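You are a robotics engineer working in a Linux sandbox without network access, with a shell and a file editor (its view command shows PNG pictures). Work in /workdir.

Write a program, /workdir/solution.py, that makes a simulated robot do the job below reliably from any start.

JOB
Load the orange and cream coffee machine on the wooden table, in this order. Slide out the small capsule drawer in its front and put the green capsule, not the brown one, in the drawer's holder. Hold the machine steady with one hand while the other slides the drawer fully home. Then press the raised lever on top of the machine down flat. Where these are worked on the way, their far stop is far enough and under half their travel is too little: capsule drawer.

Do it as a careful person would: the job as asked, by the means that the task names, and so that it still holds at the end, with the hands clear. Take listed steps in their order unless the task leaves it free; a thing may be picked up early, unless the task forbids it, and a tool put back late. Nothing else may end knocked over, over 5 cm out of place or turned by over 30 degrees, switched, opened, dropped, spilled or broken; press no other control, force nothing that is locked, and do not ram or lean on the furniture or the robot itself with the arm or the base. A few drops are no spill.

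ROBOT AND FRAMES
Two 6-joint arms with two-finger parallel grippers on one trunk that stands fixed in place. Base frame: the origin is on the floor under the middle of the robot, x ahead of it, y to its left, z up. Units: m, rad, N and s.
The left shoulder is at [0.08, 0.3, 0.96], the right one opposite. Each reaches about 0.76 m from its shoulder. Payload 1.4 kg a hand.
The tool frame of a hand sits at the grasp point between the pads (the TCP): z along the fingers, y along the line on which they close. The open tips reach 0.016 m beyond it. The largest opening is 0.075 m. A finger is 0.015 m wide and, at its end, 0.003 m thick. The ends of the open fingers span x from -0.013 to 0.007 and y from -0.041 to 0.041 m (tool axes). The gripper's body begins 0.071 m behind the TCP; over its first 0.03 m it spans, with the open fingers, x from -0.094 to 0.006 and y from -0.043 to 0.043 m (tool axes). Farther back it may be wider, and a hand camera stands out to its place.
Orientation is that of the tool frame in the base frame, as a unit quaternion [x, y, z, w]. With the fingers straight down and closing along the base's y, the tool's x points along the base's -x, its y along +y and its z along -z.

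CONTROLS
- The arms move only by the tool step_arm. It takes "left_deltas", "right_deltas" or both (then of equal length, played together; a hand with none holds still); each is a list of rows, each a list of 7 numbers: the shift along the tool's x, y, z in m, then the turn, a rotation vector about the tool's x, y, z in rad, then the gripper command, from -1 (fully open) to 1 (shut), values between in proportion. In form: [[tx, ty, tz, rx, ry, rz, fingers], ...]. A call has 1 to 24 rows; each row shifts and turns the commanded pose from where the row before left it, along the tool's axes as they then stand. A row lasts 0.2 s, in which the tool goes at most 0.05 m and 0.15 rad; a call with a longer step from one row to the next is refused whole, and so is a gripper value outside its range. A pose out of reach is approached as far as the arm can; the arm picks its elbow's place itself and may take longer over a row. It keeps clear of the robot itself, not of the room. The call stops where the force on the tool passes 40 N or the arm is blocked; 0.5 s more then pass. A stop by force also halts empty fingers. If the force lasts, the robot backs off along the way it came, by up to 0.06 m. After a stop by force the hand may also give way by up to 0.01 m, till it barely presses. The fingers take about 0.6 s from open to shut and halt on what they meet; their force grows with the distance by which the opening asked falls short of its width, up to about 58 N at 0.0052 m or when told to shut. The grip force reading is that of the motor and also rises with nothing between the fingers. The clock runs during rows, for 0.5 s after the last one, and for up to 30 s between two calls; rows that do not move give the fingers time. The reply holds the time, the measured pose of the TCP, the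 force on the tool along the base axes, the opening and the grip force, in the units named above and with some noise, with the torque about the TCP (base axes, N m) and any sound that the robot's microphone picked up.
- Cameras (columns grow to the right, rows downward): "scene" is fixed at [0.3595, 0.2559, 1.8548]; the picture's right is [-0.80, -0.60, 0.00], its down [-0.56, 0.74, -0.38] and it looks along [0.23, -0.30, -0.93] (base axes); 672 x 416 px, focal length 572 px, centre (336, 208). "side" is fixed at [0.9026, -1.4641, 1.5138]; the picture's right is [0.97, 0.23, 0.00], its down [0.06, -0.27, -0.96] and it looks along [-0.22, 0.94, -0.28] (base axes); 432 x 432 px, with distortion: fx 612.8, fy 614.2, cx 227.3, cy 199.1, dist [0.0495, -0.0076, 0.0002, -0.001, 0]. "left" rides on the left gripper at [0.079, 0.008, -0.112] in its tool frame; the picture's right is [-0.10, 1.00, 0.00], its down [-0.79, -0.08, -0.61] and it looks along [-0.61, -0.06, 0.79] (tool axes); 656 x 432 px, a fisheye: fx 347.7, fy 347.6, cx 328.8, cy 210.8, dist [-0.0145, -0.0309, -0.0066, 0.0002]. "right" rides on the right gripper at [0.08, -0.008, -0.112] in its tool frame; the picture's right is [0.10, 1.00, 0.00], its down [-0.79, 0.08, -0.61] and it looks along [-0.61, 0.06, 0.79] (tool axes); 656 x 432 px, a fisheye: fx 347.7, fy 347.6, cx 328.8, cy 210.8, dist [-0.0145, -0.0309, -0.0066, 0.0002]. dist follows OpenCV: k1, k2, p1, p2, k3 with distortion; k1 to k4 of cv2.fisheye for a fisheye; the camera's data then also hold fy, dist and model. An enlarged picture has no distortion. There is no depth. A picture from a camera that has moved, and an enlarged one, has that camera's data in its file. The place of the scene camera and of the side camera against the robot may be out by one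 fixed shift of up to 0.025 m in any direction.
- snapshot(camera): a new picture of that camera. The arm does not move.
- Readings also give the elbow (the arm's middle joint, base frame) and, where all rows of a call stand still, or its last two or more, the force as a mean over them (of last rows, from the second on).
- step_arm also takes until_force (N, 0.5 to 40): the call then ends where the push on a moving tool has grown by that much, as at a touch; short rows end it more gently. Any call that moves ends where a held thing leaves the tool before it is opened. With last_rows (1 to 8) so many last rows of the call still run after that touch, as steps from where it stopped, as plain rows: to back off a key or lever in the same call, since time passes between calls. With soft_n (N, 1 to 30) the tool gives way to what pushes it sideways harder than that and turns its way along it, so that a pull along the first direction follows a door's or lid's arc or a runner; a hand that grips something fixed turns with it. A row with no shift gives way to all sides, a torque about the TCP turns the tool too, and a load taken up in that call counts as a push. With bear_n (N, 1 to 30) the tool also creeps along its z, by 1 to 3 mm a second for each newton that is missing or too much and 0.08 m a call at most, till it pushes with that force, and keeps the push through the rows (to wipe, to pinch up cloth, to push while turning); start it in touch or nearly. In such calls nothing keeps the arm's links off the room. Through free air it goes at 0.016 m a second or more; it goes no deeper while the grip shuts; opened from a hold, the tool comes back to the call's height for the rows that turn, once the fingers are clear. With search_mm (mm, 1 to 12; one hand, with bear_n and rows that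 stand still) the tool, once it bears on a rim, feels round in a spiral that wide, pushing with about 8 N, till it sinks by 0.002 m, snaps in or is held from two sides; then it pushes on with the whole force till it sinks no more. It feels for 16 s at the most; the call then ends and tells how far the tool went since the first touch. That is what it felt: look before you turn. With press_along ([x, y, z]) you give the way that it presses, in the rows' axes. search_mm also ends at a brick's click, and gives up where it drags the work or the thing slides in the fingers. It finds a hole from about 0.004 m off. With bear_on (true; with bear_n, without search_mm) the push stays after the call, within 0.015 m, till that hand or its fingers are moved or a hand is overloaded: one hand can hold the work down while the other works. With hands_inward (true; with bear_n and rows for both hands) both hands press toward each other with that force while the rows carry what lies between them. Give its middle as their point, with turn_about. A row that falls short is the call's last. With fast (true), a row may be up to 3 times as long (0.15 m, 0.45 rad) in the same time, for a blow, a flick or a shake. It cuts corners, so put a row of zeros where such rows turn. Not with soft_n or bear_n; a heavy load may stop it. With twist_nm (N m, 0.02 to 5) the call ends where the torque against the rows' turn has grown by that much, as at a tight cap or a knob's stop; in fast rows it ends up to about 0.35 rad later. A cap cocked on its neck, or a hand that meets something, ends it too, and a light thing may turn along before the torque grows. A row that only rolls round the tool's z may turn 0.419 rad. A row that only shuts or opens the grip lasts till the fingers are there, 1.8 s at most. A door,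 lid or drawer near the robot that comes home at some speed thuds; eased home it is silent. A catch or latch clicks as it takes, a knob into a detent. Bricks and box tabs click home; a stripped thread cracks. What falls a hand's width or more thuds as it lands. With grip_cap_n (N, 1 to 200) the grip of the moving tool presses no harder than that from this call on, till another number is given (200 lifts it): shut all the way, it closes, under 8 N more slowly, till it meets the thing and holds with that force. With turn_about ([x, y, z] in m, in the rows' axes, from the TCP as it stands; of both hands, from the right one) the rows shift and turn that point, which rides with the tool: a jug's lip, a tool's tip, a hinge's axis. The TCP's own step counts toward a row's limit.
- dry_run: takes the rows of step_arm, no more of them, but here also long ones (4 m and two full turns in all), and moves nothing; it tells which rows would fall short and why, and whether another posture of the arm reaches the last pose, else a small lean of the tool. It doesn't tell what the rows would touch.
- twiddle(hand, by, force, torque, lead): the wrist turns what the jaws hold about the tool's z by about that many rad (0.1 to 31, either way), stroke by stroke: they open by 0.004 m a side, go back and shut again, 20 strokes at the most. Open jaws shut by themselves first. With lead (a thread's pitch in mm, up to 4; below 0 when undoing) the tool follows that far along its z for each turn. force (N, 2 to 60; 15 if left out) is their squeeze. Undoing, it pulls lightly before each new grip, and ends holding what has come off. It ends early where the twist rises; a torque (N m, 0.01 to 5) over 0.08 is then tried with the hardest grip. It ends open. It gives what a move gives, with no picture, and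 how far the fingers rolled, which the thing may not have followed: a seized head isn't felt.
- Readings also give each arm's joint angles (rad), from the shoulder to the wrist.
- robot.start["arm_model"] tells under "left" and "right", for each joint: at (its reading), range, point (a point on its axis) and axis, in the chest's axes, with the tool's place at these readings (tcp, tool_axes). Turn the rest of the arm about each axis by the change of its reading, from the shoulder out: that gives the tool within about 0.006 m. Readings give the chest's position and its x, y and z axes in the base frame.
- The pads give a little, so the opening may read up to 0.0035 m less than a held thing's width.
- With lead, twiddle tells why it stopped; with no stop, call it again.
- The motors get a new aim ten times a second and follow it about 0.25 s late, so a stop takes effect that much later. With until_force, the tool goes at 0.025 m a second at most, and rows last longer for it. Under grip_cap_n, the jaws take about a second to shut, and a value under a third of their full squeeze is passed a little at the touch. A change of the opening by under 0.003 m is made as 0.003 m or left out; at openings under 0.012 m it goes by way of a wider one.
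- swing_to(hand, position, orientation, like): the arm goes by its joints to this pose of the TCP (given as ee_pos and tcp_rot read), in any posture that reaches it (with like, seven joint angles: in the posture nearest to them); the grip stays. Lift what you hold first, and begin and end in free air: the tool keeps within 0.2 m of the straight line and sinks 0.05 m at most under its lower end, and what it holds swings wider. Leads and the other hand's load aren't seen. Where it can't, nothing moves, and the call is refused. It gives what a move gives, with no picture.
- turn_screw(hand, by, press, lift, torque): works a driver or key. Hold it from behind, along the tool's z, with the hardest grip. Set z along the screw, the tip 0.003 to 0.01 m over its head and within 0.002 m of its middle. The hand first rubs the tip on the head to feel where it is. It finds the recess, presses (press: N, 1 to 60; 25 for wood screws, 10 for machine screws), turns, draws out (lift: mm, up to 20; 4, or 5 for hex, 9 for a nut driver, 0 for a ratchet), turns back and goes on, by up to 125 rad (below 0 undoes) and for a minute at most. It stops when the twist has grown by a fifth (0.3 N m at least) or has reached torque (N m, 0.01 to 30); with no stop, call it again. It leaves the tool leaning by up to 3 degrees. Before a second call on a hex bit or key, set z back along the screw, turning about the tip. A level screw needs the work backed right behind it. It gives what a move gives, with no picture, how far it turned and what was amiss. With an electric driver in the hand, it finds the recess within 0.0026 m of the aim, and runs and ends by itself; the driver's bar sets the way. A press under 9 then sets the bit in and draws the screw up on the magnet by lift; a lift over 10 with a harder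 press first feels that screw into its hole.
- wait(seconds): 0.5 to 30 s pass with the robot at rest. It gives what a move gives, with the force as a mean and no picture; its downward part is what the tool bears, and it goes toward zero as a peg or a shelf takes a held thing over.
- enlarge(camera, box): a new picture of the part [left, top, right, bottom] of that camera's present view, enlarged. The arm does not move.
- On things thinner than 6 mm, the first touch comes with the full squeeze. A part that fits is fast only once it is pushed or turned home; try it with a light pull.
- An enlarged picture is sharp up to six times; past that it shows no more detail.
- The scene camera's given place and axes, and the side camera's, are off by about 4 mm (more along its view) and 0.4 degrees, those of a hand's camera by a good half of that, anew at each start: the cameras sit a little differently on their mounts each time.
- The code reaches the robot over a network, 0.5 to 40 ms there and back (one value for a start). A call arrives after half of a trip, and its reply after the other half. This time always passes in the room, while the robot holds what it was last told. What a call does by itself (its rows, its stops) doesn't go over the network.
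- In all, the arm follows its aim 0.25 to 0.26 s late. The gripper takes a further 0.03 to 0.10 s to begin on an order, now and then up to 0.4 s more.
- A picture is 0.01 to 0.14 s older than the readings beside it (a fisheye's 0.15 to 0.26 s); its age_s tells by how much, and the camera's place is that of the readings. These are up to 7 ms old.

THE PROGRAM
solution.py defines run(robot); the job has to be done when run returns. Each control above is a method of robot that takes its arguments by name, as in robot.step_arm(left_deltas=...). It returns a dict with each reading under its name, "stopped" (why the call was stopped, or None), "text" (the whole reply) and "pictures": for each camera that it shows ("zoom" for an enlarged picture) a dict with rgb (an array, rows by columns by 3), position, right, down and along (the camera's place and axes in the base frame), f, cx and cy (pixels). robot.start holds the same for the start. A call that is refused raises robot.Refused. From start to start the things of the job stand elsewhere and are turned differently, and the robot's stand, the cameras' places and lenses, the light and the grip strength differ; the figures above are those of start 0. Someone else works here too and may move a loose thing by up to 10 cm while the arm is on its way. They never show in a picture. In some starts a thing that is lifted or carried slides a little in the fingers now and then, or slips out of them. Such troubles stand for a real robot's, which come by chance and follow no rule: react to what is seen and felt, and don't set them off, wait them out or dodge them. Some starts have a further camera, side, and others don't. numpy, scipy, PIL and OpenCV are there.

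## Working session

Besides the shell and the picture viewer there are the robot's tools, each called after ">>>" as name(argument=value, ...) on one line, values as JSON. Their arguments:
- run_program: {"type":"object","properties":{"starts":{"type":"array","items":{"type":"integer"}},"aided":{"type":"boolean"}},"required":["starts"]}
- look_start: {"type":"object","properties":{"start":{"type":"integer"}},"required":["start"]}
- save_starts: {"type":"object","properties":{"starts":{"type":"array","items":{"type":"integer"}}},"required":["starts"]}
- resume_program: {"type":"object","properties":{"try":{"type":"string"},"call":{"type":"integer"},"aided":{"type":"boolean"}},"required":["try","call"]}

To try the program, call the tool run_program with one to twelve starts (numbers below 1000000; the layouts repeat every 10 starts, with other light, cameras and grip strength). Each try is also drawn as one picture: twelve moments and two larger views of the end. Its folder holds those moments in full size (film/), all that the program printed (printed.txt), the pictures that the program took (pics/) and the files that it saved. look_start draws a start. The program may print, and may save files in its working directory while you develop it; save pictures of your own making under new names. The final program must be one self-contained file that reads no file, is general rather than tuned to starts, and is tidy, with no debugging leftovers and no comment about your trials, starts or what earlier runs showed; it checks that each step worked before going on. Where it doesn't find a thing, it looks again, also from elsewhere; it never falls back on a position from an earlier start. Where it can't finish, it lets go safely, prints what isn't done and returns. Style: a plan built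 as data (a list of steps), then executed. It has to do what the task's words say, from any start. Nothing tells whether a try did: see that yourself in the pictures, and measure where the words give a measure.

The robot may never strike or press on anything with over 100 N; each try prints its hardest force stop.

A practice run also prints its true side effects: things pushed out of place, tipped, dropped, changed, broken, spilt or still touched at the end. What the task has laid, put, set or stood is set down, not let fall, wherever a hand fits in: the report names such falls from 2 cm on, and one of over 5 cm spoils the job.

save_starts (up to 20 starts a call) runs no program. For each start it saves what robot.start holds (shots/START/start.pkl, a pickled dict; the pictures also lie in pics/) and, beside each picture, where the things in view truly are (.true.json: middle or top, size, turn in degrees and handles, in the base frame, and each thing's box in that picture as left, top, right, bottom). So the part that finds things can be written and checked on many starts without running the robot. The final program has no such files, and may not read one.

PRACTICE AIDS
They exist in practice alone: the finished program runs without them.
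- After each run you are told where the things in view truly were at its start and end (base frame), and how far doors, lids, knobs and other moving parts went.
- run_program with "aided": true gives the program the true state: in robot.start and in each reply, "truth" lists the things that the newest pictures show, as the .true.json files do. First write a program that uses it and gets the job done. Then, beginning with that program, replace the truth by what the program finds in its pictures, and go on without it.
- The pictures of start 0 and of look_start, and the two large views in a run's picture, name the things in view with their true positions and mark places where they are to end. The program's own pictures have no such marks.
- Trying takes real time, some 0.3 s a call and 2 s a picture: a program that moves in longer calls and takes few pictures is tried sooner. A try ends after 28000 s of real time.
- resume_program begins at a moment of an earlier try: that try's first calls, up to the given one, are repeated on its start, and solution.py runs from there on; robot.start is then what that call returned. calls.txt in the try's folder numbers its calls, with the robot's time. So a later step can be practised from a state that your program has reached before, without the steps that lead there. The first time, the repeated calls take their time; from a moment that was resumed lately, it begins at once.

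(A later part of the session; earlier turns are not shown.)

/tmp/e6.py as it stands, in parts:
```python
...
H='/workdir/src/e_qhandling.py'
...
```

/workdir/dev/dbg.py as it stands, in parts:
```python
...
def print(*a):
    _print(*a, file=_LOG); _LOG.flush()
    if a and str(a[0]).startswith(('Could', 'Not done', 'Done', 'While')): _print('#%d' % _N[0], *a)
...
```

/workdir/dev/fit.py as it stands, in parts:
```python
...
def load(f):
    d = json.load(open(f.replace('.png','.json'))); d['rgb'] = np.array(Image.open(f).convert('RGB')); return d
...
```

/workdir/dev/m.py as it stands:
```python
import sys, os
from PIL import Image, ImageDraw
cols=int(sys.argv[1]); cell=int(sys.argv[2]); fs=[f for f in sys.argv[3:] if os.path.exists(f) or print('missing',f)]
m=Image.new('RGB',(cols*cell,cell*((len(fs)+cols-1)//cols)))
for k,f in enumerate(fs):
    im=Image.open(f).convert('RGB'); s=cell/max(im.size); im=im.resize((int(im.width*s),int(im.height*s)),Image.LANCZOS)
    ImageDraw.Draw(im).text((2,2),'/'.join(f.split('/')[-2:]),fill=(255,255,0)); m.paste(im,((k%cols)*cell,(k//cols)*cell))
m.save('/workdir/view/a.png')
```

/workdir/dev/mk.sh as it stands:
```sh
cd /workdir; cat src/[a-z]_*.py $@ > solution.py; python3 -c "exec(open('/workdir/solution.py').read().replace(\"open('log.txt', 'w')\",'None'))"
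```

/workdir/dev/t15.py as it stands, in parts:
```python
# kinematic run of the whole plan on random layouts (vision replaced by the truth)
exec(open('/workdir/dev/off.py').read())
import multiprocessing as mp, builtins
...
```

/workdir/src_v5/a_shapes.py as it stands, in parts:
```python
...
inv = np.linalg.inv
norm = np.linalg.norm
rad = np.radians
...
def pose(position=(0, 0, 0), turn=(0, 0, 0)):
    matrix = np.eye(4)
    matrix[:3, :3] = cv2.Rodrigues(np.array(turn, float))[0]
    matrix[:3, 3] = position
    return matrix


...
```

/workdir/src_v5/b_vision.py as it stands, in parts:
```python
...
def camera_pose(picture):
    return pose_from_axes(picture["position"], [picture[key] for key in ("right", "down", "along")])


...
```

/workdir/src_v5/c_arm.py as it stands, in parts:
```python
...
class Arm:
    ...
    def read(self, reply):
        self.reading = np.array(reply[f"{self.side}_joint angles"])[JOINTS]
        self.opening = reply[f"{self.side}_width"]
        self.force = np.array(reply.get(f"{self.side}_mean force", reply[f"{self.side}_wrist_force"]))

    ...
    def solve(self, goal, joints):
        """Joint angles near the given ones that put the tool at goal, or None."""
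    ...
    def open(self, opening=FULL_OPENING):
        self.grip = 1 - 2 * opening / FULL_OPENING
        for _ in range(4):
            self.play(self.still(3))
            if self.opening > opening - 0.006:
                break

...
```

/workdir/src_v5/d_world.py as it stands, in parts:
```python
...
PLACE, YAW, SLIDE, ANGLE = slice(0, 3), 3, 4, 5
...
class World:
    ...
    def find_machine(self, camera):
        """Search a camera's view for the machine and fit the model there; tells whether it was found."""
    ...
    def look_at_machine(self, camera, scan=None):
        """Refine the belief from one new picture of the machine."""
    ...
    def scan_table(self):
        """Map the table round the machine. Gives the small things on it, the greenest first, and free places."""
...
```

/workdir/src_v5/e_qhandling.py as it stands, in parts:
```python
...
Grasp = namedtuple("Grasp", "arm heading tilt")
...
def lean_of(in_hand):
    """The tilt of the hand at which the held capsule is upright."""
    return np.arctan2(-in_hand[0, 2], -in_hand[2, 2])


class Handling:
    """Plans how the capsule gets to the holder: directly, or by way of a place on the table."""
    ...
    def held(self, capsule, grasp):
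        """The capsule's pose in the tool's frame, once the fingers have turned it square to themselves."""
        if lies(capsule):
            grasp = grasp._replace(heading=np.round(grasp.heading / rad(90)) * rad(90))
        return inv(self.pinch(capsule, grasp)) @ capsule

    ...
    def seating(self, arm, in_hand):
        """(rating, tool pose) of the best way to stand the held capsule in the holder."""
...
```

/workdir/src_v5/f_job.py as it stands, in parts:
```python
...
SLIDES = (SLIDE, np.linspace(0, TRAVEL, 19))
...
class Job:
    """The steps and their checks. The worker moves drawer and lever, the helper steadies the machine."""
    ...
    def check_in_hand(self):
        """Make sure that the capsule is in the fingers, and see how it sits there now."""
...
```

View /workdir/view/a.png

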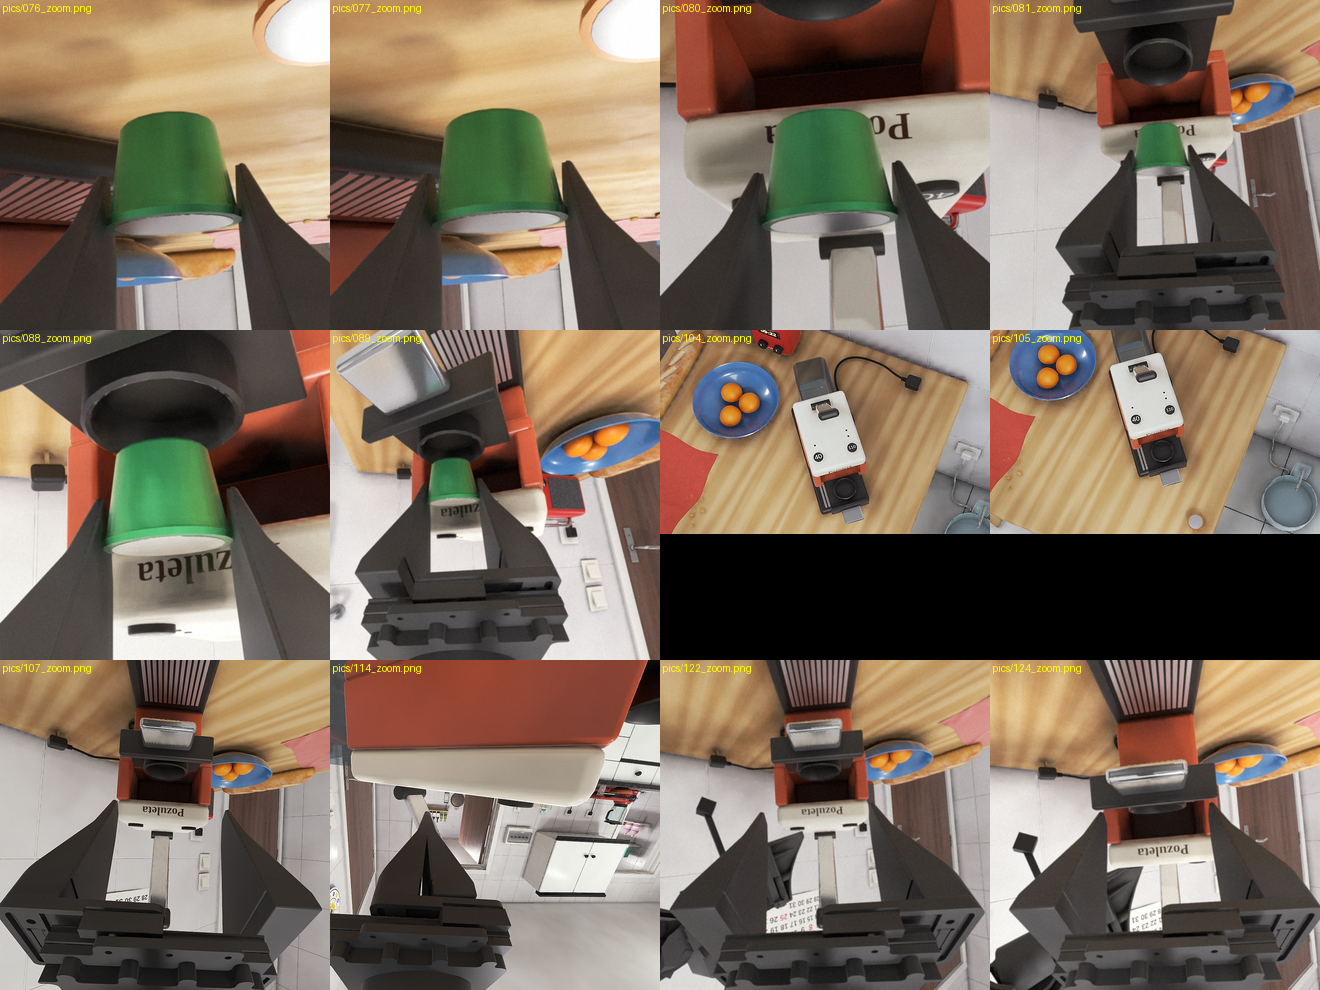

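```bash
cd /workdir && cat dev/dbg.py dev/sum.py && sh dev/mk.sh dev/dbg.py
```

```text
# ======================= development instrumentation (not part of the final program)
import time as _time, pickle as _pickle, traceback as _tb
np.set_printoptions(precision=3, suppress=True, linewidth=200)
_LOG = open('log.txt', 'w'); _W = {}; _N = [0]; _SAVE = []
_print = print
def print(*a):
    _print(*a, file=_LOG); _LOG.flush()
    if a and str(a[0]).startswith(('Could', 'Not done', 'Done', 'While')): _print('#%d' % _N[0], *a)
def _truth(r):
    T = r.get('truth')
    if not T: return ''
    out = ''
    for t in T:
        n = t['name']
        if n == 'capsule drawer': out += ' s=%.4f' % t['now']
        if n == 'piercing lever': out += ' lev=%.1f' % t['now']
        if n == 'capsule coffee machine': out += ' M=%s/%s/%s' % (t['centre'][:2], t['yaw'], t['tilt'])
        if n == 'coffee capsule': out += ' C=%s/%s' % (t['centre'], t['tilt'])
    return out
_call = World.call
def _c(self, name, **k):
    _W['w'] = self; _N[0] += 1
    r = _call(self, name, **k)
    if name == 'enlarge':
        _W['rgb'] = r['pictures']['zoom']; cv2.imwrite('p%03d.jpg' % _N[0], _W['rgb']['rgb'][..., ::-1])
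        new = [x for x in _truth(r).replace(', ', ',').split() if x not in _W.get('seen', [])]; _W['seen'] = [x for x in _W.get('seen', []) if x[0] == 'C' or x[:2] not in [y[:2] for y in new]] + new
        print('  #%d pic %s' % (_N[0], k['camera']), *new)
    else:
        for s in SIDES:
            if s + '_deltas' in k:
                a = self.arms[s]; m = inv(self.frame()) @ a.tool
                snd = [l for l in r['text'].splitlines() if any(x in l.lower() for x in ('sound', 'click', 'thud', 'hear', 'short', 'bear'))]
                print('  #%d t%.1f %s n%d %s uvz %s F(uvz) %s w %.4f %s %s' % (_N[0], r['time_s'], s[0], len(k[s + '_deltas']), {a_: b for a_, b in k.items() if 'deltas' not in a_ and a_ != 'press_along'} or '', (m[:3, 3] * 1e3).round(1), (a.force @ self.frame()[:3, :3]).round(1), a.opening, (r['stopped'] or '')[:70], snd or ''), *(['err', ((a.solve(a.aim, a.reading) - a.reading) * 1e3).round().astype(int)] if a.grip > 0 and a.solve(a.aim, a.reading) is not None and np.abs(a.solve(a.aim, a.reading) - a.reading).max() > 0.04 else []))
    return r
World.call = _c
_view = World.view
def _v(self, *a, **k):
    v = _view(self, *a, **k); v.pic = _W['rgb']; v.n = _N[0]; return v
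World.view = _v
def _draw(view, parts, frames, name, groups=(0, 1, 2)):
    im = view.pic['rgb'].copy(); im[~view.free] = (im[~view.free] * 0.7 + [0, 0, 70]).astype(np.uint8)
    e = Drawing(view, parts, frames).outline(groups)
    for p in e.pixel: cv2.circle(im, tuple(int(x) for x in p * 16), 18, (255, 0, 255), -1, cv2.LINE_AA, 4)
    cv2.imwrite('v%03d_%s.jpg' % (view.n, name), im[..., ::-1])
_fm = World.fit_machine
def _f(self, view, value, spread, search, scan=None, guess=None):
    r = _fm(self, view, value, spread, search, scan, guess)
    if guess is not None and r.matches <= view.top: return r
    view.top = r.matches
    fr = [inv(view.eye(r.value)) @ f for f in machine_frames(r.value)]
    P = np.array([0.16, 0, 0.18]); d = apply(inv(fr[0]), apply(inv(view.eye(value)) @ machine_frames(value)[0], P)) - P
    print('     machine' + (' RE' if guess is not None else ' ') + 'fit n %d share %.2f s %.4f lev %.1f corr %s' % (r.matches, r.share, r.value[SLIDE], np.degrees(r.value[ANGLE]), (d * 1e3).round(1)))
    _draw(view, MACHINE, fr, 'm'); _SAVE.append(('m', view.n, view.pic, np.packbits(view.free), fr, r.value))
    return r
World.fit_machine = _f
_fc = World.fit_capsule
def _g(self, view, guess, doubts, **k):
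    f, o = _fc(self, view, guess, doubts, **k)
    if o > getattr(view, 'best', -1):
        view.second = getattr(view, 'best', -1); view.best = o; view.found = f
    else: view.second = max(view.second, o)
    _W['cv'] = view
    return f, o
World.fit_capsule = _g
def _report(self):
    v = _W.pop('cv', None)
    if v is not None:
        fr = [inv(v.eye(self.value)) @ f for f in machine_frames(self.value) + [v.found]]
        print('     capsule overlap %.2f (next %.2f) xyz %s uvz %s axis %s' % (v.best, v.second, v.found[:3, 3], (apply(inv(self.frame()), v.found[:3, 3]) * 1e3).round(1), v.found[:3, 2] @ self.frame()[:3, :3]))
        _draw(v, CAPSULE + MACHINE, fr, 'c', [3]); _SAVE.append(('c', v.n, v.pic, np.packbits(v.free), fr, None))
_orig = dict(vars(Job))
def _wrap(cls, name, after=None, loud=True):
    f = getattr(cls, name)
    def g(self, *a, **k):
        if loud: print('>', name, *[getattr(x, 'side', '') for x in a])
        try: r = f(self, *a, **k)
        except Trouble as e:
            if loud: print('!!', name, e)
            raise
        finally:
            if after: after(self)
        return r
    setattr(cls, name, g)
_wrap(World, 'look_for_capsule', _report, False)
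def _rh(self):
    _report(self.world)
    if self.in_hand is not None: print('     in hand', (self.in_hand[:3, 3] * 1e3).round(1), self.in_hand[:3, 2])
_wrap(Job, 'check_in_hand', _rh, False)
_wrap(Job, 'stands_in_holder', lambda j: _report(j.world), False)
for _n in list({st.act.__name__ for st in PLAN}) + 'survey overview grip_knob grip_tab slide leave_tab let_go set_down'.split():
    if hasattr(Job, _n): _wrap(Job, _n)
_names = {getattr(f, '__name__', ''): n for n, f in _orig.items()}
PLAN = [st._replace(act=getattr(Job, st.act.__name__), check=getattr(Job, st.check.__name__)) for st in PLAN]
_cg = Handling.choose
def _cg2(self, c):
    t = _time.process_time(); g = _cg(self, c)
    if g is None: print('     no grasp'); return g
    print('     grasp', g.arm.side, 'heading %.0f (%.0f) tilt %.0f lean %.0f cpu %.0f' % (np.degrees(g.heading), np.degrees(facing(c)), np.degrees(g.tilt), np.degrees(lean_of(self.held(c, g))), _time.process_time() - t), 'clutter', np.array(self.world.clutter).round(2).tolist()); return g
Handling.choose = _cg2
_settle = Arm.settle
def _s(self, goal, *a, **k):
    m = _settle(self, goal, *a, **k); print('     settled', (difference(self.tool, goal)[:3] @ self.world.frame()[:3, :3] * 1e3).round(1)); return m
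Arm.settle = _s
_run = run
def run(robot):
    t = _time.process_time()
    try: _run(robot)
    except Exception as e:
        print(_tb.format_exc()); _print('EXC', repr(e)[:200])
    w = _W['w']; print('belief', w.value, 'cpu %.0f' % (_time.process_time() - t))
    _pickle.dump(_SAVE, open('fits.pkl', 'wb'))
import sys, re, glob
for d in sorted(sum([glob.glob('/workdir/runs/' + a + '_start*') for a in sys.argv[1:]], [])):
    L = open(d + '/log.txt').read().splitlines()
    sh, cor, se, s, cur = [], [], [], 0, ''
    for i, l in enumerate(L):
        m = re.search(r' s=([\d.-]+)', l)
        if m: s = float(m[1])
        m = re.search(r'fit n (\d+) share ([\d.]+) s ([\d.-]+) lev ([\d.-]+) corr \[(.*)\]', l)
        if m and not (i + 1 < len(L) and 'fit n' in L[i + 1]):
            sh.append(float(m[2])); cor.append(round(sum(float(x) ** 2 for x in m[5].split()) ** .5)); se.append(round(1e3 * (float(m[3]) - s))); lev = m[4]
    print(d[-14:], 'minshare', sorted(sh)[:3], 'refits', sum('REfit' in l for l in L), 'corr', cor[1:], 'slide err', [x for x in se if abs(x) > 1], 'lev', lev, 'clicks', sum('click' in l for l in L), 'stops', sum('stopped' in l for l in L), L[-1][-7:])
```

>>> run_program(starts=[533,566], aided=true)

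```text
start 533: the program ran to its end; ended at 237 s after 153 calls; force stops 0; side effects: none; picture: runs/034_start533/film.png
truly, at the start (base frame, m): capsule drawer middle [0.59, -0.011, 0.924], slid to 0.0001 (shut 0.0, open 0.072); coffee capsule middle [0.447, 0.048, 0.764], turned -90.0 degrees; capsule holder top [0.613, -0.013, 0.924], turned -95.0 degrees; capsule coffee machine middle [0.704, -0.021, 0.871], turned -95.0 degrees; piercing lever middle [0.676, -0.019, 1.079], turned to 54.3 degrees (shut 0.0, open 55.0); coffee capsule middle [0.396, -0.028, 0.764], turned 135.0 degrees; long coffee button middle [0.608, -0.052, 0.995], slid to -0.0 (shut 0.0, open 0.002); tea towel middle [0.572, -0.573, 1.037], its own corners [[0.661, -0.478, 0.911], [0.473, -0.657, 0.913], [0.491, -0.667, 0.918], [0.67, -0.483, 0.921]], 6% lying open; short coffee button middle [0.615, 0.026, 0.995], slid to -0.0 (shut 0.0, open 0.002); capsule coffee machine plug middle [0.807, -0.31, 0.771], turned 134.0 degrees
truly, at the end (base frame, m): capsule drawer middle [0.59, -0.01, 0.924], slid to 0.0 (shut 0.0, open 0.072); coffee capsule middle [0.611, -0.009, 0.939], turned -63.0 degrees; capsule holder top [0.613, -0.012, 0.924], turned -95.0 degrees; capsule coffee machine middle [0.703, -0.021, 0.871], turned -95.0 degrees; piercing lever middle [0.637, -0.014, 1.002], turned to 0.0 degrees (shut 0.0, open 55.0); tea towel middle [0.572, -0.573, 1.037], its own corners [[0.661, -0.478, 0.911], [0.473, -0.657, 0.913], [0.491, -0.667, 0.918], [0.67, -0.483, 0.921]], 6% lying open; coffee capsule middle [0.396, -0.028, 0.764], turned 135.0 degrees
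truly, parts that move: capsule drawer slides from 0 (shut) to 72 (open) mm: 0.1 at the start, 0 to 72 on the way, 0 at the end; piercing lever turns from 0 (shut) to 55 (open) degrees: 54.3 at the start, -0 to 54.4 on the way, 0 at the end; long coffee button slides from 0 (shut) to 2 (open) mm: -0 at the start, -0 to -0 on the way, -0 at the end; short coffee button slides from 0 (shut) to 2 (open) mm: -0 at the start, -0 to -0 on the way, -0 at the end; radio tuning knob turns from 0 (shut) to 270 (open) degrees: 0 at the start, 0 to 0 on the way, 0 at the end
#153 Done: the capsule is in, the drawer is home and the lever is flat.

start 566: the program ran to its end; ended at 237 s after 155 calls; force stops 0; side effects: none; picture: runs/034_start566/film.png
truly, at the start (base frame, m): capsule drawer middle [0.528, -0.011, 0.924], slid to 0.0001 (shut 0.0, open 0.072); coffee capsule middle [0.459, -0.163, 0.764], turned -139.0 degrees; capsule holder top [0.551, -0.003, 0.924], turned -72.0 degrees; capsule coffee machine middle [0.637, 0.025, 0.871], turned -72.0 degrees; piercing lever middle [0.611, 0.016, 1.079], turned to 54.3 degrees (shut 0.0, open 55.0); coffee capsule middle [0.45, -0.24, 0.764], turned -180.0 degrees; crumb of crust middle [0.378, 0.244, 0.753], turned -46.0 degrees; crumb of crust middle [0.425, 0.24, 0.752], turned 180.0 degrees; crumb of crust middle [0.4, 0.224, 0.752], turned -113.0 degrees; crumb of crust middle [0.355, 0.228, 0.751], turned 22.0 degrees; napkin middle [0.427, 0.387, 0.751], its own corners [[0.57, 0.525, 0.751], [0.31, 0.532, 0.753], [0.295, 0.266, 0.751], [0.555, 0.259, 0.752]], 100% lying open; mandarin middle [0.658, 0.27, 0.779], turned 180.0 degrees; short coffee button middle [0.537, 0.033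, 0.995], slid to -0.0 (shut 0.0, open 0.002); fruit bowl middle [0.7, 0.27, 0.779], turned -180.0 degrees; long coffee button middle [0.561, -0.041, 0.995], slid to -0.0 (shut 0.0, open 0.002); mandarin middle [0.713, 0.242, 0.778], turned 180.0 degrees
truly, at the end (base frame, m): capsule drawer middle [0.528, -0.01, 0.924], slid to 0.0 (shut 0.0, open 0.072); coffee capsule middle [0.547, -0.005, 0.939], turned -170.0 degrees; capsule holder top [0.551, -0.003, 0.924], turned -72.0 degrees; capsule coffee machine middle [0.637, 0.025, 0.871], turned -72.0 degrees; piercing lever middle [0.573, 0.004, 1.003], turned to 0.7 degrees (shut 0.0, open 55.0); napkin middle [0.427, 0.387, 0.751], its own corners [[0.57, 0.525, 0.751], [0.31, 0.532, 0.753], [0.295, 0.266, 0.751], [0.555, 0.259, 0.752]], 100% lying open; crumb of crust middle [0.378, 0.244, 0.753], turned -46.0 degrees; coffee capsule middle [0.45, -0.24, 0.764], turned -180.0 degrees; crumb of crust middle [0.355, 0.228, 0.751], turned 22.0 degrees; crumb of crust middle [0.4, 0.224, 0.752], turned -113.0 degrees; crumb of crust middle [0.425, 0.24, 0.752], turned 180.0 degrees; long coffee button middle [0.561, -0.041, 0.995], slid to -0.0 (shut 0.0, open 0.002); short coffee button middle [0.537, 0.034, 0.995], slid to -0.0 (shut 0.0, open 0.002); mandarin middle [0.658, 0.27, 0.779], turned 180.0 degrees
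truly, parts that move: capsule drawer slides from 0 (shut) to 72 (open) mm: 0.1 at the start, 0 to 69.6 on the way, 0 at the end; piercing lever turns from 0 (shut) to 55 (open) degrees: 54.3 at the start, 0.7 to 54.4 on the way, 0.7 at the end; short coffee button slides from 0 (shut) to 2 (open) mm: -0 at the start, -0 to -0 on the way, -0 at the end; long coffee button slides from 0 (shut) to 2 (open) mm: -0 at the start, -0 to -0 on the way, -0 at the end
#155 Done: the capsule is in, the drawer is home and the lever is flat.
```

```bash
cd /workdir && sed -n '40,72p' runs/033_start533/calls.txt | tr '\n' ';'; echo; grep -n -A42 "> set_capsule" runs/034_start533/log.txt | cut -c1-190; grep -n "grasp" runs/034_start533/log.txt; P=runs/033_start533/pics; python3 dev/m.py 3 440 $P/040_zoom.png $P/056_zoom.png $P/069_zoom.png $P/081_zoom.png $P/089_zoom.png $P/105_zoom.png
cat > solution.py <<'E'
def run(robot):
    s = robot.start
    for k in s:
        if k not in ('pictures', 'text', 'truth', 'arm_model'): print(k, s[k])
E
```

```text
40 59.0 s step_arm;41 59.0 s enlarge;42 59.3 s enlarge;43 59.4 s enlarge;44 64.5 s step_arm;45 64.5 s enlarge;46 66.2 s step_arm;47 68.4 s step_arm;48 68.4 s enlarge;49 70.3 s step_arm;50 70.3 s enlarge;51 74.3 s step_arm;52 74.3 s enlarge;53 76.0 s step_arm;54 76.0 s enlarge;55 78.2 s step_arm;56 78.2 s enlarge;57 81.9 s step_arm;58 84.1 s step_arm;59 85.0 s step_arm;60 87.2 s step_arm;61 87.2 s enlarge;62 88.0 s enlarge;63 92.2 s step_arm;64 92.2 s enlarge;65 93.0 s enlarge;66 95.5 s step_arm;67 96.7 s step_arm;68 97.8 s step_arm;69 99.0 s step_arm;70 100.0 s step_arm;71 100.0 s enlarge;72 100.7 s enlarge;
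106:> set_capsule
107-  #61 t90.5 l n18  uvz [171.9   2.1 260.9] F(uvz) [ 5.7 -3.8 -2.7] w 0.0381  
108-  #62 pic left C=[0.534,-0.009,1.0]/2
109-     capsule overlap 0.66 (next 0.66) xyz [ 0.534 -0.005  1.003] uvz [168.3   0.4 250.2] axis [0.032 0.035 0.999]
110-     in hand [ 4.6  1.6 10.3] [-0.66  -0.036 -0.75 ]
111-  #63 pic left
112-     machine fit n 111 share 0.72 s 0.0724 lev 54.4 corr [1.8 3.7 1.3]
113-  #64 t93.3 l n6  uvz [166.    1.6 220.1] F(uvz) [-6.3  4.1  1.1] w 0.0381  
114-  #65 t94.2 l n2  uvz [166.6   2.4 222.9] F(uvz) [-6.4  4.5  1.6] w 0.0381  
115-     settled [ 0.2 -1.1  0.4]
116-  #66 pic left C=[0.541,-0.006,0.96]/4
117-     capsule overlap 0.68 (next 0.63) xyz [ 0.544 -0.006  0.96 ] uvz [157.1   2.6 208.4] axis [-0.114 -0.04   0.993]
118-     in hand [ 2.4  0.3 17.2] [-0.743  0.    -0.669]
119-  #67 pic left
120-     machine fit n 137 share 0.74 s 0.0727 lev 54.4 corr [ 0.4 -0.7 -0.8]
121-  #68 t96.6 l n4  uvz [175.1   0.4 222. ] F(uvz) [-9.8  6.5  1.1] w 0.0381  
122-     settled [-0.3 -0.1 -1.2]
123-  #69 t97.9 l n4  uvz [174.8   0.6 214.6] F(uvz) [-5.2  3.2  2.9] w 0.0381  
124-  #70 t99.5 l n5  uvz [174.1   0.5 203.3] F(uvz) [-0.   0.4  0. ] w 0.0381  
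125-  #71 t100.8 l n3  uvz [174.    0.2 204.4] F(uvz) [-2.7  1.3  0.8] w 0.0584  
126-  #72 t102.5 l n6  uvz [175.1  -0.9 242.1] F(uvz) [ 0.4 -0.5 -1.7] w 0.0584  
127-  #73 t103.8 l n3  uvz [175.1  -0.9 242.6] F(uvz) [ 0.4 -0.2 -2.3] w 0.0749  
128-> survey left
129-  #74 t105.7 l n6  uvz [315.3   1.  261.9] F(uvz) [-3.4  2.3  1.4] w 0.0749  
130-  #75 pic left C=[0.539,-0.002,0.939]/0
131-     machine fit n 123 share 0.64 s 0.0725 lev 54.4 corr [-2.5 -2.2  1.5]
132-  #76 pic left
133-     capsule overlap 0.71 (next -1.00) xyz [ 0.537 -0.     0.941] uvz [164.2  -2.6 188.8] axis [0.008 0.003 1.   ]
134-> hold_machine
135-  #77 t109.5 l n14  uvz [ 437.3 -362.9  248.9] F(uvz) [ 1.4  1.4 -3.5] w 0.0749  
136-> survey right
137-  #78 t113.1 r n15  uvz [317.9   0.4 258.7] F(uvz) [ 3.2  7.2 -3.5] w 0.0749  
138-  #79 pic right
139-     machine fit n 152 share 0.78 s 0.0717 lev 54.4 corr [-0.3 -4.2  0.6]
140-  #80 t116.8 r n2 {'grip_cap_n': 35} uvz [317.8  -4.9 257.4] F(uvz) [ 0.6  1.6 -0.7] w 0.0000  
141-  #81 t117.8 r n2 {'grip_cap_n': 35} uvz [317.8  -4.9 257.4] F(uvz) [ 0.6  1.  -0.4] w 0.0000  
142-  #82 t121.2 r n12  uvz [ 45.8 118.  293.6] F(uvz) [12.  -0.2 -2.9] w 0.0000  
143-  #83 pic right
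144-     machine fit n 115 share 0.58 s 0.0702 lev 54.5 corr [6.  0.9 4.9]
145-     machine REfit n 116 share 0.59 s 0.0703 lev 54.5 corr [6.  0.9 4.9]
146-     machine REfit n 117 share 0.59 s 0.0703 lev 54.5 corr [6.  0.9 4.9]
147-  #84 t123.9 r n4  uvz [ 34.4  61.  274.4] F(uvz) [14.2  3.9 -2.4] w 0.0000   err [  0  32 -50   6   5  -3]
148-  #85 pic right
79:     grasp left heading -33 (0) tilt 45 lean 44 cpu 1 clutter [[0.81, -0.31, 0.78], [0.39, -0.03, 0.78], [0.84, 0.16, 0.78], [0.87, 0.24, 0.78]]
```

View /workdir/view/a.png

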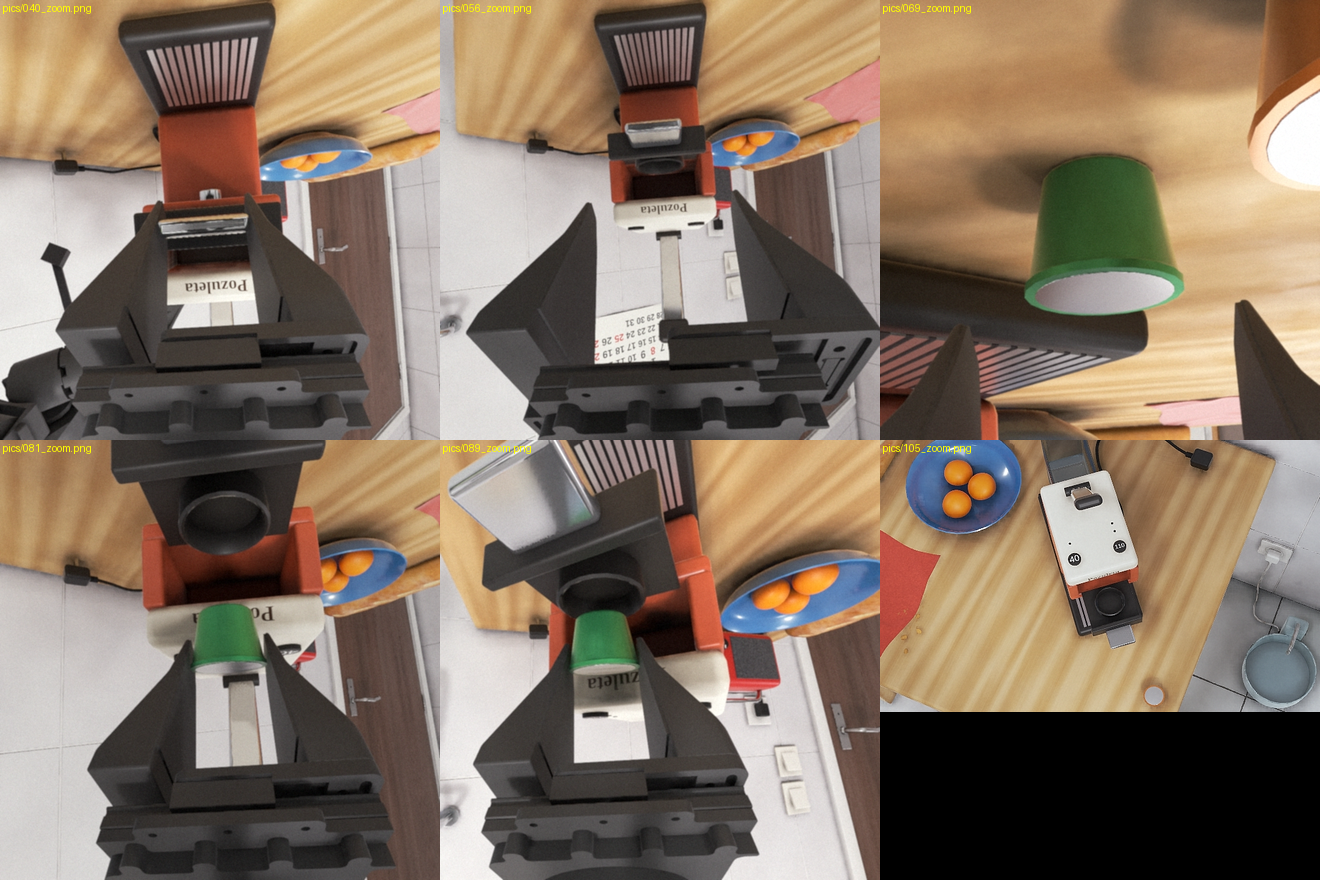

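>>> resume_program(try="033_start533", call=70)

```text
start 533: the program ran to its end; ended at 100 s after 0 calls; force stops 0; side effects: capsule green is still touched; picture: runs/035_start533/film.png
truly, at the start (base frame, m): capsule drawer middle [0.59, -0.011, 0.924], slid to 0.0001 (shut 0.0, open 0.072); coffee capsule middle [0.447, 0.048, 0.764], turned -90.0 degrees; capsule holder top [0.613, -0.013, 0.924], turned -95.0 degrees; capsule coffee machine middle [0.704, -0.021, 0.871], turned -95.0 degrees; piercing lever middle [0.676, -0.019, 1.079], turned to 54.3 degrees (shut 0.0, open 55.0); coffee capsule middle [0.396, -0.028, 0.764], turned 135.0 degrees; long coffee button middle [0.608, -0.052, 0.995], slid to -0.0 (shut 0.0, open 0.002); tea towel middle [0.572, -0.573, 1.037], its own corners [[0.661, -0.478, 0.911], [0.473, -0.657, 0.913], [0.491, -0.667, 0.918], [0.67, -0.483, 0.921]], 6% lying open; short coffee button middle [0.615, 0.026, 0.995], slid to -0.0 (shut 0.0, open 0.002); capsule coffee machine plug middle [0.807, -0.31, 0.771], turned 134.0 degrees
truly, at the end (base frame, m): capsule drawer middle [0.52, -0.004, 0.924], slid to 0.0699 (shut 0.0, open 0.072); coffee capsule middle [0.543, -0.006, 0.963], turned -155.0 degrees; capsule holder top [0.544, -0.006, 0.924], turned -95.0 degrees; capsule coffee machine middle [0.704, -0.021, 0.871], turned -95.0 degrees; piercing lever middle [0.676, -0.019, 1.079], turned to 54.4 degrees (shut 0.0, open 55.0); short coffee button middle [0.615, 0.026, 0.995], slid to -0.0 (shut 0.0, open 0.002); long coffee button middle [0.608, -0.051, 0.995], slid to -0.0 (shut 0.0, open 0.002); coffee capsule middle [0.396, -0.028, 0.764], turned 135.0 degrees; coffee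 machine tank middle [0.824, -0.037, 0.877], turned 174.0 degrees; tea towel middle [0.572, -0.573, 1.037], its own corners [[0.661, -0.478, 0.911], [0.473, -0.657, 0.913], [0.491, -0.667, 0.918], [0.67, -0.483, 0.921]], 6% lying open; capsule coffee machine cord middle [0.879, -0.172, 0.761]; crumb of crust middle [0.718, 0.329, 0.752], turned 135.0 degrees; mandarin middle [0.923, 0.127, 0.778], turned 135.0 degrees; capsule coffee machine plug middle [0.807, -0.31, 0.771], turned 134.0 degrees
truly, parts that move: capsule drawer slides from 0 (shut) to 72 (open) mm: 0.1 at the start, 0 to 70 on the way, 69.9 at the end; piercing lever turns from 0 (shut) to 55 (open) degrees: 54.3 at the start, 54.3 to 54.4 on the way, 54.4 at the end; long coffee button slides from 0 (shut) to 2 (open) mm: -0 at the start, -0 to -0 on the way, -0 at the end; short coffee button slides from 0 (shut) to 2 (open) mm: -0 at the start, -0 to -0 on the way, -0 at the end; radio tuning knob turns from 0 (shut) to 270 (open) degrees: 0 at the start, 0 to 0 on the way, 0 at the end
stopped None
time_s 100.0
left_ee_pos [0.543, -0.0107, 0.9833]
left_tcp_rot [0.217, 0.912, -0.073, 0.339]
left_wrist_force [5.1, -3.5, 1.7]
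left_torque [0.07, 0.08, 0.05]
left_width 0.0381
left_grip_force 8.7
left_joint angles [0.592, 0.771, 0.0, 0.859, 0.808, 1.665, 0.091]
left_elbow [0.229, 0.186, 1.1489]
right_ee_pos [0.3036, -0.3807, 0.9939]
right_tcp_rot [0.178, 0.939, -0.032, 0.294]
right_wrist_force [1.0, 0.3, 0.1]
right_torque [-0.01, -0.02, 0.02]
right_width 0.0749
right_grip_force 0.0
right_joint angles [-0.346, -0.447, 0.0, 2.183, 0.806, 1.543, 0.038]
right_elbow [-0.029, -0.2679, 1.198]
left joints allow a turn about the tool's z of [2.094, -1.92]
chest position [-0.0001, 0.0, 0.9599]
chest axes [[1.0, 0.0, 0.0], [0.0, 1.0, 0.0], [0.0, 0.0, 1.0]]
```

>>> save_starts(starts=[533])

```text
shots/533: start.pkl, pics/000_scene.true.json, pics/000_right.true.json, pics/000_left.true.json, pics/000_side.true.json
```

```bash
cd /workdir && sh dev/mk.sh && cat dev/off.py; cat runs/033_start533/pics/089_zoom.json; echo; cat runs/033_start533/pics/051_zoom.json; ls runs/033_start533/pics/*zoom.png | sed 's/.*\///;s/_zoom.png//' | tr '\n' ' '; grep -n "pic \|^> " runs/034_start533/log.txt | head -60 | cut -c1-60 | tr '\n' ';'
```

```text
import sys, pickle, json, time, glob
import numpy as np, cv2
from PIL import Image
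src=''.join(open(f).read() for f in sorted(glob.glob('/workdir/src/[a-z]_*.py')))
exec(compile(src,'solution','exec'))
np.set_printoptions(precision=3,suppress=True,linewidth=200)
class Fake:
    Refused=KeyError
    def __init__(s,st):
        s.start=pickle.load(open(f'/workdir/shots/{st}/start.pkl','rb')); s.pics=dict(s.start['pictures'])
        s.things=json.load(open(f'/workdir/shots/{st}/pics/000_scene.true.json'))['things']
    def enlarge(s,camera,box):
        p=dict(s.pics[camera])
        if camera=='scene':
            l,t,r,b=box; k=672/max(r-l,b-t)
            p['rgb']=cv2.resize(p['rgb'][t:b,l:r],None,fx=k,fy=k,interpolation=cv2.INTER_CUBIC); p['f']*=k; p['cx']=(p['cx']-l)*k; p['cy']=(p['cy']-t)*k
        return {'pictures':{'zoom':p},'text':''}
def true_machine(things):
    t={x['name']:x for x in things}
    C=np.array(t['capsule coffee machine']['centre']); h=np.array(t['capsule drawer']['handles'][0]); pv=np.array(t['piercing lever']['pivot'])
    return np.r_[C[:2],.75,np.arctan2(*(h-pv)[1::-1])%(2*np.pi)]
def sheet(ims,cols,out,scale=1):
    W=max(i.shape[1] for i in ims); H=max(i.shape[0] for i in ims)
    m=Image.new('RGB',(W*cols,H*((len(ims)+cols-1)//cols)))
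    for k,im in enumerate(ims): m.paste(Image.fromarray(im),((k%cols)*W,(k//cols)*H))
    if scale!=1: m=m.resize((int(m.width*scale),int(m.height*scale)),Image.LANCZOS)
    m.save(out)
{"position": [0.4273, 0.0559, 1.0172], "right": [0.5084, 0.8576, 0.0774], "down": [0.1379, -0.1699, 0.9757], "along": [0.85, -0.4854, -0.2047], "f": 376.1, "cx": 243.3, "cy": 353.7, "age_s": 0.22}
{"position": [0.1091, 0.1316, 2.2167], "right": [-0.3861, -0.9225, 0.0], "down": [-0.8564, 0.3584, -0.3717], "along": [0.3429, -0.1435, -0.9284], "f": 1212.9, "cx": 393.3, "cy": 182.5, "age_s": 0.116}001 002 006 008 013 016 022 025 037 040 051 052 053 056 059 062 064 067 069 076 077 080 081 088 089 103 104 105 107 112 114 122 124 144 145 146 147 148 149 151 155 157 159 165 166 168 169 174 175 185 186 189 194 196 203 205 224 225 227 229 231 271 273 1:> find_machine;2:  #1 pic scene s=0.0001 C=[0.447,0.048,0.764]/0 M=[0.704,-;3:  #2 pic scene;7:> overview ;8:> clear_hands;11:  #5 pic scene;13:> hold_machine;14:> survey right;16:  #7 pic right;21:  #11 pic right;24:  #13 pic right;30:> open_drawer;31:> grip_tab;32:> survey left;34:  #18 pic left s=0.0000 lev=54.4;37:  #20 pic left;47:> slide  ;50:  #30 pic left s=0.0152;53:> slide  ;57:  #34 pic left s=0.0720;60:> leave_tab;63:> release_machine;68:> overview ;69:> clear_hands;71:  #42 pic scene;73:> find_capsule;74:> clear_hands;75:  #43 pic scene;76:  #44 pic scene;78:> take_capsule;80:> survey left;82:  #46 pic left;86:  #49 pic left;89:  #51 pic left;92:  #53 pic left;100:  #59 pic left C=[0.415,0.069,0.812]/1;103:  #60 pic left;106:> set_capsule;108:  #62 pic left C=[0.534,-0.009,1.0]/2;111:  #63 pic left;116:  #66 pic left C=[0.541,-0.006,0.96]/4;119:  #67 pic left;128:> survey left;130:  #75 pic left C=[0.539,-0.002,0.939]/0;132:  #76 pic left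;134:> hold_machine;136:> survey right;138:  #79 pic right;143:  #83 pic right;148:  #85 pic right;154:> shut_drawer;155:> grip_tab;156:> survey left;158:  #90 pic left;161:  #92 pic left;167:> slide  ;170:> slide  ;173:> leave_tab;176:> release_machine;181:> overview ;
```

```bash
cd /workdir && cat > dev/replay.py <<'E'
exec(open('/workdir/dev/off.py').read())
D='/workdir/runs/033_start533/pics/'
class R(Fake):
    def enlarge(s,camera,box): return {'pictures':{'zoom':s.q.pop(0)},'text':''}
def pic(n):
    p=json.load(open(D+'%03d_zoom.json'%n)); p['rgb']=np.array(Image.open(D+'%03d_zoom.png'%n).convert('RGB')); return p
r=R(533); j=Job(r); w=j.world
def put(side,n,op):
    a=w.arms[side]; p=pic(n); q=a.solve(camera_pose(p)@inv(a.mount),a.reading); a.reading=q; a.opening=op; r.q=[p]; return p
def home(side):
    a=w.arms[side]; a.reading=a.solve(a.home,a.rest); a.opening=.075
def show(n): print(n, w.value[:6], 'yaw %.1f'%np.degrees(w.value[3]), 'L', w.value[12:18], 'S', w.value[6:12])
r.q=[pic(1),pic(2)]; print(w.find_machine('scene')); show(2)
home('left');home('right'); r.q=[pic(6)]; w.look_at_machine('scene',SLIDES); show(6)
for side,n,op,s in [('right',8,.075,None),('right',13,0,None),('right',16,0,None),('left',22,.075,None),('left',25,.075,None),('left',37,.044,.016),('left',40,.044,.07)]:
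    put(side,n,op)
    if s: w.value[SLIDE]=s
    w.look_at_machine(side); show(n)
home('left');home('right'); r.q=[pic(51)]; w.look_at_machine('scene',SLIDES); show(51)
r.q=[pic(52)]; things,free=w.scan_table(); print(things)
w.clutter=[p for p in things if norm(p[:2]-(.447,.048))>.03]
j.worker,j.helper=w.arms['left'],w.arms['right']; j.handling=H=Handling(w,j.planner,[j.worker,j.helper],free); j.carrier=a=j.worker
put('left',56,.075); w.look_at_machine('left'); show(56)
cap=pose((.447,.048,.7645)); j.in_hand=H.held(cap,Grasp(a,rad(-33),rad(45)))
for n in (76,77,80,81,88,89):
    put('left',n,.0381)
    if n in (81,89): w.look_at_machine('left'); show(n)
    else: j.check_in_hand(); print(n,'in hand',j.in_hand[:3,3],j.in_hand[:3,2],np.degrees(lean_of(j.in_hand)))
    rate=j.planner.rate; log=[]
    j.planner.rate=lambda *x,**k:(log.append(rate(*x,**k)),log[-1])[1]
    H.seating(a,j.in_hand); print('   ',np.array(log)); j.planner.rate=rate
home('left'); r.q=[pic(103),pic(104)]; print(w.find_machine('scene')); show(104)
r.q=[pic(105)]; w.look_at_machine('scene',SLIDES); show(105)
for side,n,op in [('right',107,.075),('right',112,0),('right',114,0),('left',122,.075),('left',124,.075)]:
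    put(side,n,op); w.look_at_machine(side); show(n)
E
python3 dev/replay.py
```

```text
True
2 [ 0.68  -0.01   0.759  3.047  0.     0.95 ] yaw 174.6 L [-0. -0. -0. -0. -0. -0.] S [ 0.001  0.    -0.001 -0.002  0.004  0.   ]
6 [ 0.679 -0.011  0.759  3.047  0.     0.95 ] yaw 174.6 L [0. 0. 0. 0. 0. 0.] S [ 0.001  0.    -0.001 -0.003  0.004  0.   ]
8 [ 0.695 -0.018  0.755  3.053  0.     0.95 ] yaw 174.9 L [-0. -0. -0. -0. -0. -0.] S [ 0.012 -0.006 -0.003 -0.004  0.002  0.001]
13 [ 0.703 -0.02   0.755  3.057 -0.001  0.949] yaw 175.2 L [0. 0. 0. 0. 0. 0.] S [ 0.018 -0.008 -0.003 -0.004  0.002  0.003]
16 [ 0.704 -0.018  0.755  3.056 -0.001  0.949] yaw 175.1 L [0. 0. 0. 0. 0. 0.] S [ 0.019 -0.008 -0.003 -0.004  0.002  0.003]
22 [ 0.704 -0.017  0.752  3.053 -0.     0.95 ] yaw 175.0 L [-0.023  0.007 -0.001  0.025 -0.022  0.026] S [ 0.019 -0.007 -0.006 -0.004  0.002  0.003]
25 [ 0.703 -0.015  0.752  3.055  0.     0.95 ] yaw 175.0 L [-0.017  0.003 -0.     0.027 -0.021  0.028] S [ 0.018 -0.006 -0.005 -0.004  0.002  0.003]
37 [ 0.704 -0.017  0.752  3.053  0.016  0.95 ] yaw 174.9 L [-0.018  0.006 -0.001  0.025 -0.021  0.027] S [ 0.019 -0.006 -0.006 -0.004  0.002  0.003]
40 [ 0.704 -0.016  0.752  3.055  0.07   0.95 ] yaw 175.1 L [-0.019  0.006  0.     0.024 -0.016  0.029] S [ 0.019 -0.006 -0.005 -0.004  0.002  0.003]
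51 [ 0.703 -0.018  0.752  3.049  0.069  0.95 ] yaw 174.7 L [-0.018  0.005  0.002  0.023 -0.019  0.026] S [ 0.02  -0.007 -0.006 -0.004  0.002  0.003]
[[ 0.446  0.052  0.781]
 [ 0.81  -0.308  0.781]
 [ 0.394 -0.024  0.781]
 [ 0.842  0.168  0.781]]
56 [ 0.703 -0.019  0.752  3.05   0.07   0.949] yaw 174.7 L [-0.019  0.006 -0.003  0.027 -0.022  0.025] S [ 0.02  -0.007 -0.006 -0.004  0.002  0.003]
76 in hand [0.005 0.001 0.014] [-0.683  0.009 -0.73 ] 43.081608505006
    [ 0.225  0.356  0.53   0.74   0.98   0.955 -9.    -9.    -9.    -9.    -9.   ]
77 in hand [0.005 0.001 0.014] [-0.684  0.005 -0.729] 43.196025644078354
    [ 0.218  0.348  0.521  0.731  0.971  1.    -9.    -9.    -9.    -9.    -9.   ]
80 in hand [0.007 0.002 0.009] [-0.629 -0.022 -0.777] 38.97404216038635
    [-9.     0.009  0.345  0.443 -0.042 -9.    -9.    -9.    -9.    -9.    -9.   ]
81 [ 0.702 -0.017  0.752  3.05   0.07   0.949] yaw 174.7 L [-0.016 -0.001  0.003  0.03  -0.027  0.027] S [ 0.019 -0.006 -0.006 -0.004  0.002  0.004]
    [-9.     0.205  0.354  0.532  0.254 -9.    -9.    -9.    -9.    -9.    -9.   ]
88 in hand [0.006 0.001 0.011] [-0.703 -0.004 -0.711] 44.66583601106783
    [ 0.189  0.289  0.441  0.636  0.866  1.     0.368 -9.    -9.    -9.    -9.   ]
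89 [ 0.702 -0.017  0.752  3.049  0.07   0.949] yaw 174.7 L [-0.019 -0.     0.004  0.028 -0.028  0.026] S [ 0.019 -0.006 -0.006 -0.004  0.002  0.004]
    [ 0.172  0.268  0.419  0.613  0.843  1.     0.314 -9.    -9.    -9.    -9.   ]
True
104 [ 0.7   -0.016  0.757  3.049  0.07   0.948] yaw 174.7 L [-0.019 -0.     0.004  0.028 -0.028  0.027] S [ 0.019 -0.006 -0.006 -0.004  0.002  0.004]
105 [ 0.7   -0.017  0.757  3.049  0.011  0.948] yaw 174.7 L [-0.019 -0.     0.004  0.028 -0.028  0.027] S [ 0.019 -0.007 -0.006 -0.004  0.002  0.004]
107 [ 0.702 -0.017  0.754  3.058  0.011  0.948] yaw 175.2 L [-0.02   0.003  0.002  0.027 -0.028  0.026] S [ 0.021 -0.007 -0.007 -0.004  0.002  0.005]
112 [ 0.702 -0.017  0.754  3.056  0.009  0.949] yaw 175.1 L [-0.02   0.003  0.002  0.026 -0.028  0.026] S [ 0.021 -0.007 -0.007 -0.004  0.002  0.005]
114 [ 0.704 -0.016  0.754  3.056  0.009  0.949] yaw 175.1 L [-0.021  0.003  0.003  0.026 -0.029  0.025] S [ 0.021 -0.007 -0.007 -0.004  0.002  0.005]
122 [ 0.704 -0.016  0.753  3.053  0.009  0.949] yaw 174.9 L [-0.021  0.     0.001  0.026 -0.022  0.025] S [ 0.021 -0.007 -0.008 -0.004  0.002  0.005]Traceback (most recent call last):
  File "/workdir/dev/replay.py", line 35, in <module>
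    put(side,n,op); w.look_at_machine(side); show(n)
                    ~~~~~~~~~~~~~~~~~^^^^^^
  File "solution", line 740, in look_at_machine
  File "solution", line 31, in require
    H.seating(a,j.in_hand); print('   ',np.array(log)); j.planner.rate=rate
        ^^^^^^^^^^^^^^^^^^^^^^^^
Trouble: the left camera does not show the machine as expected
```

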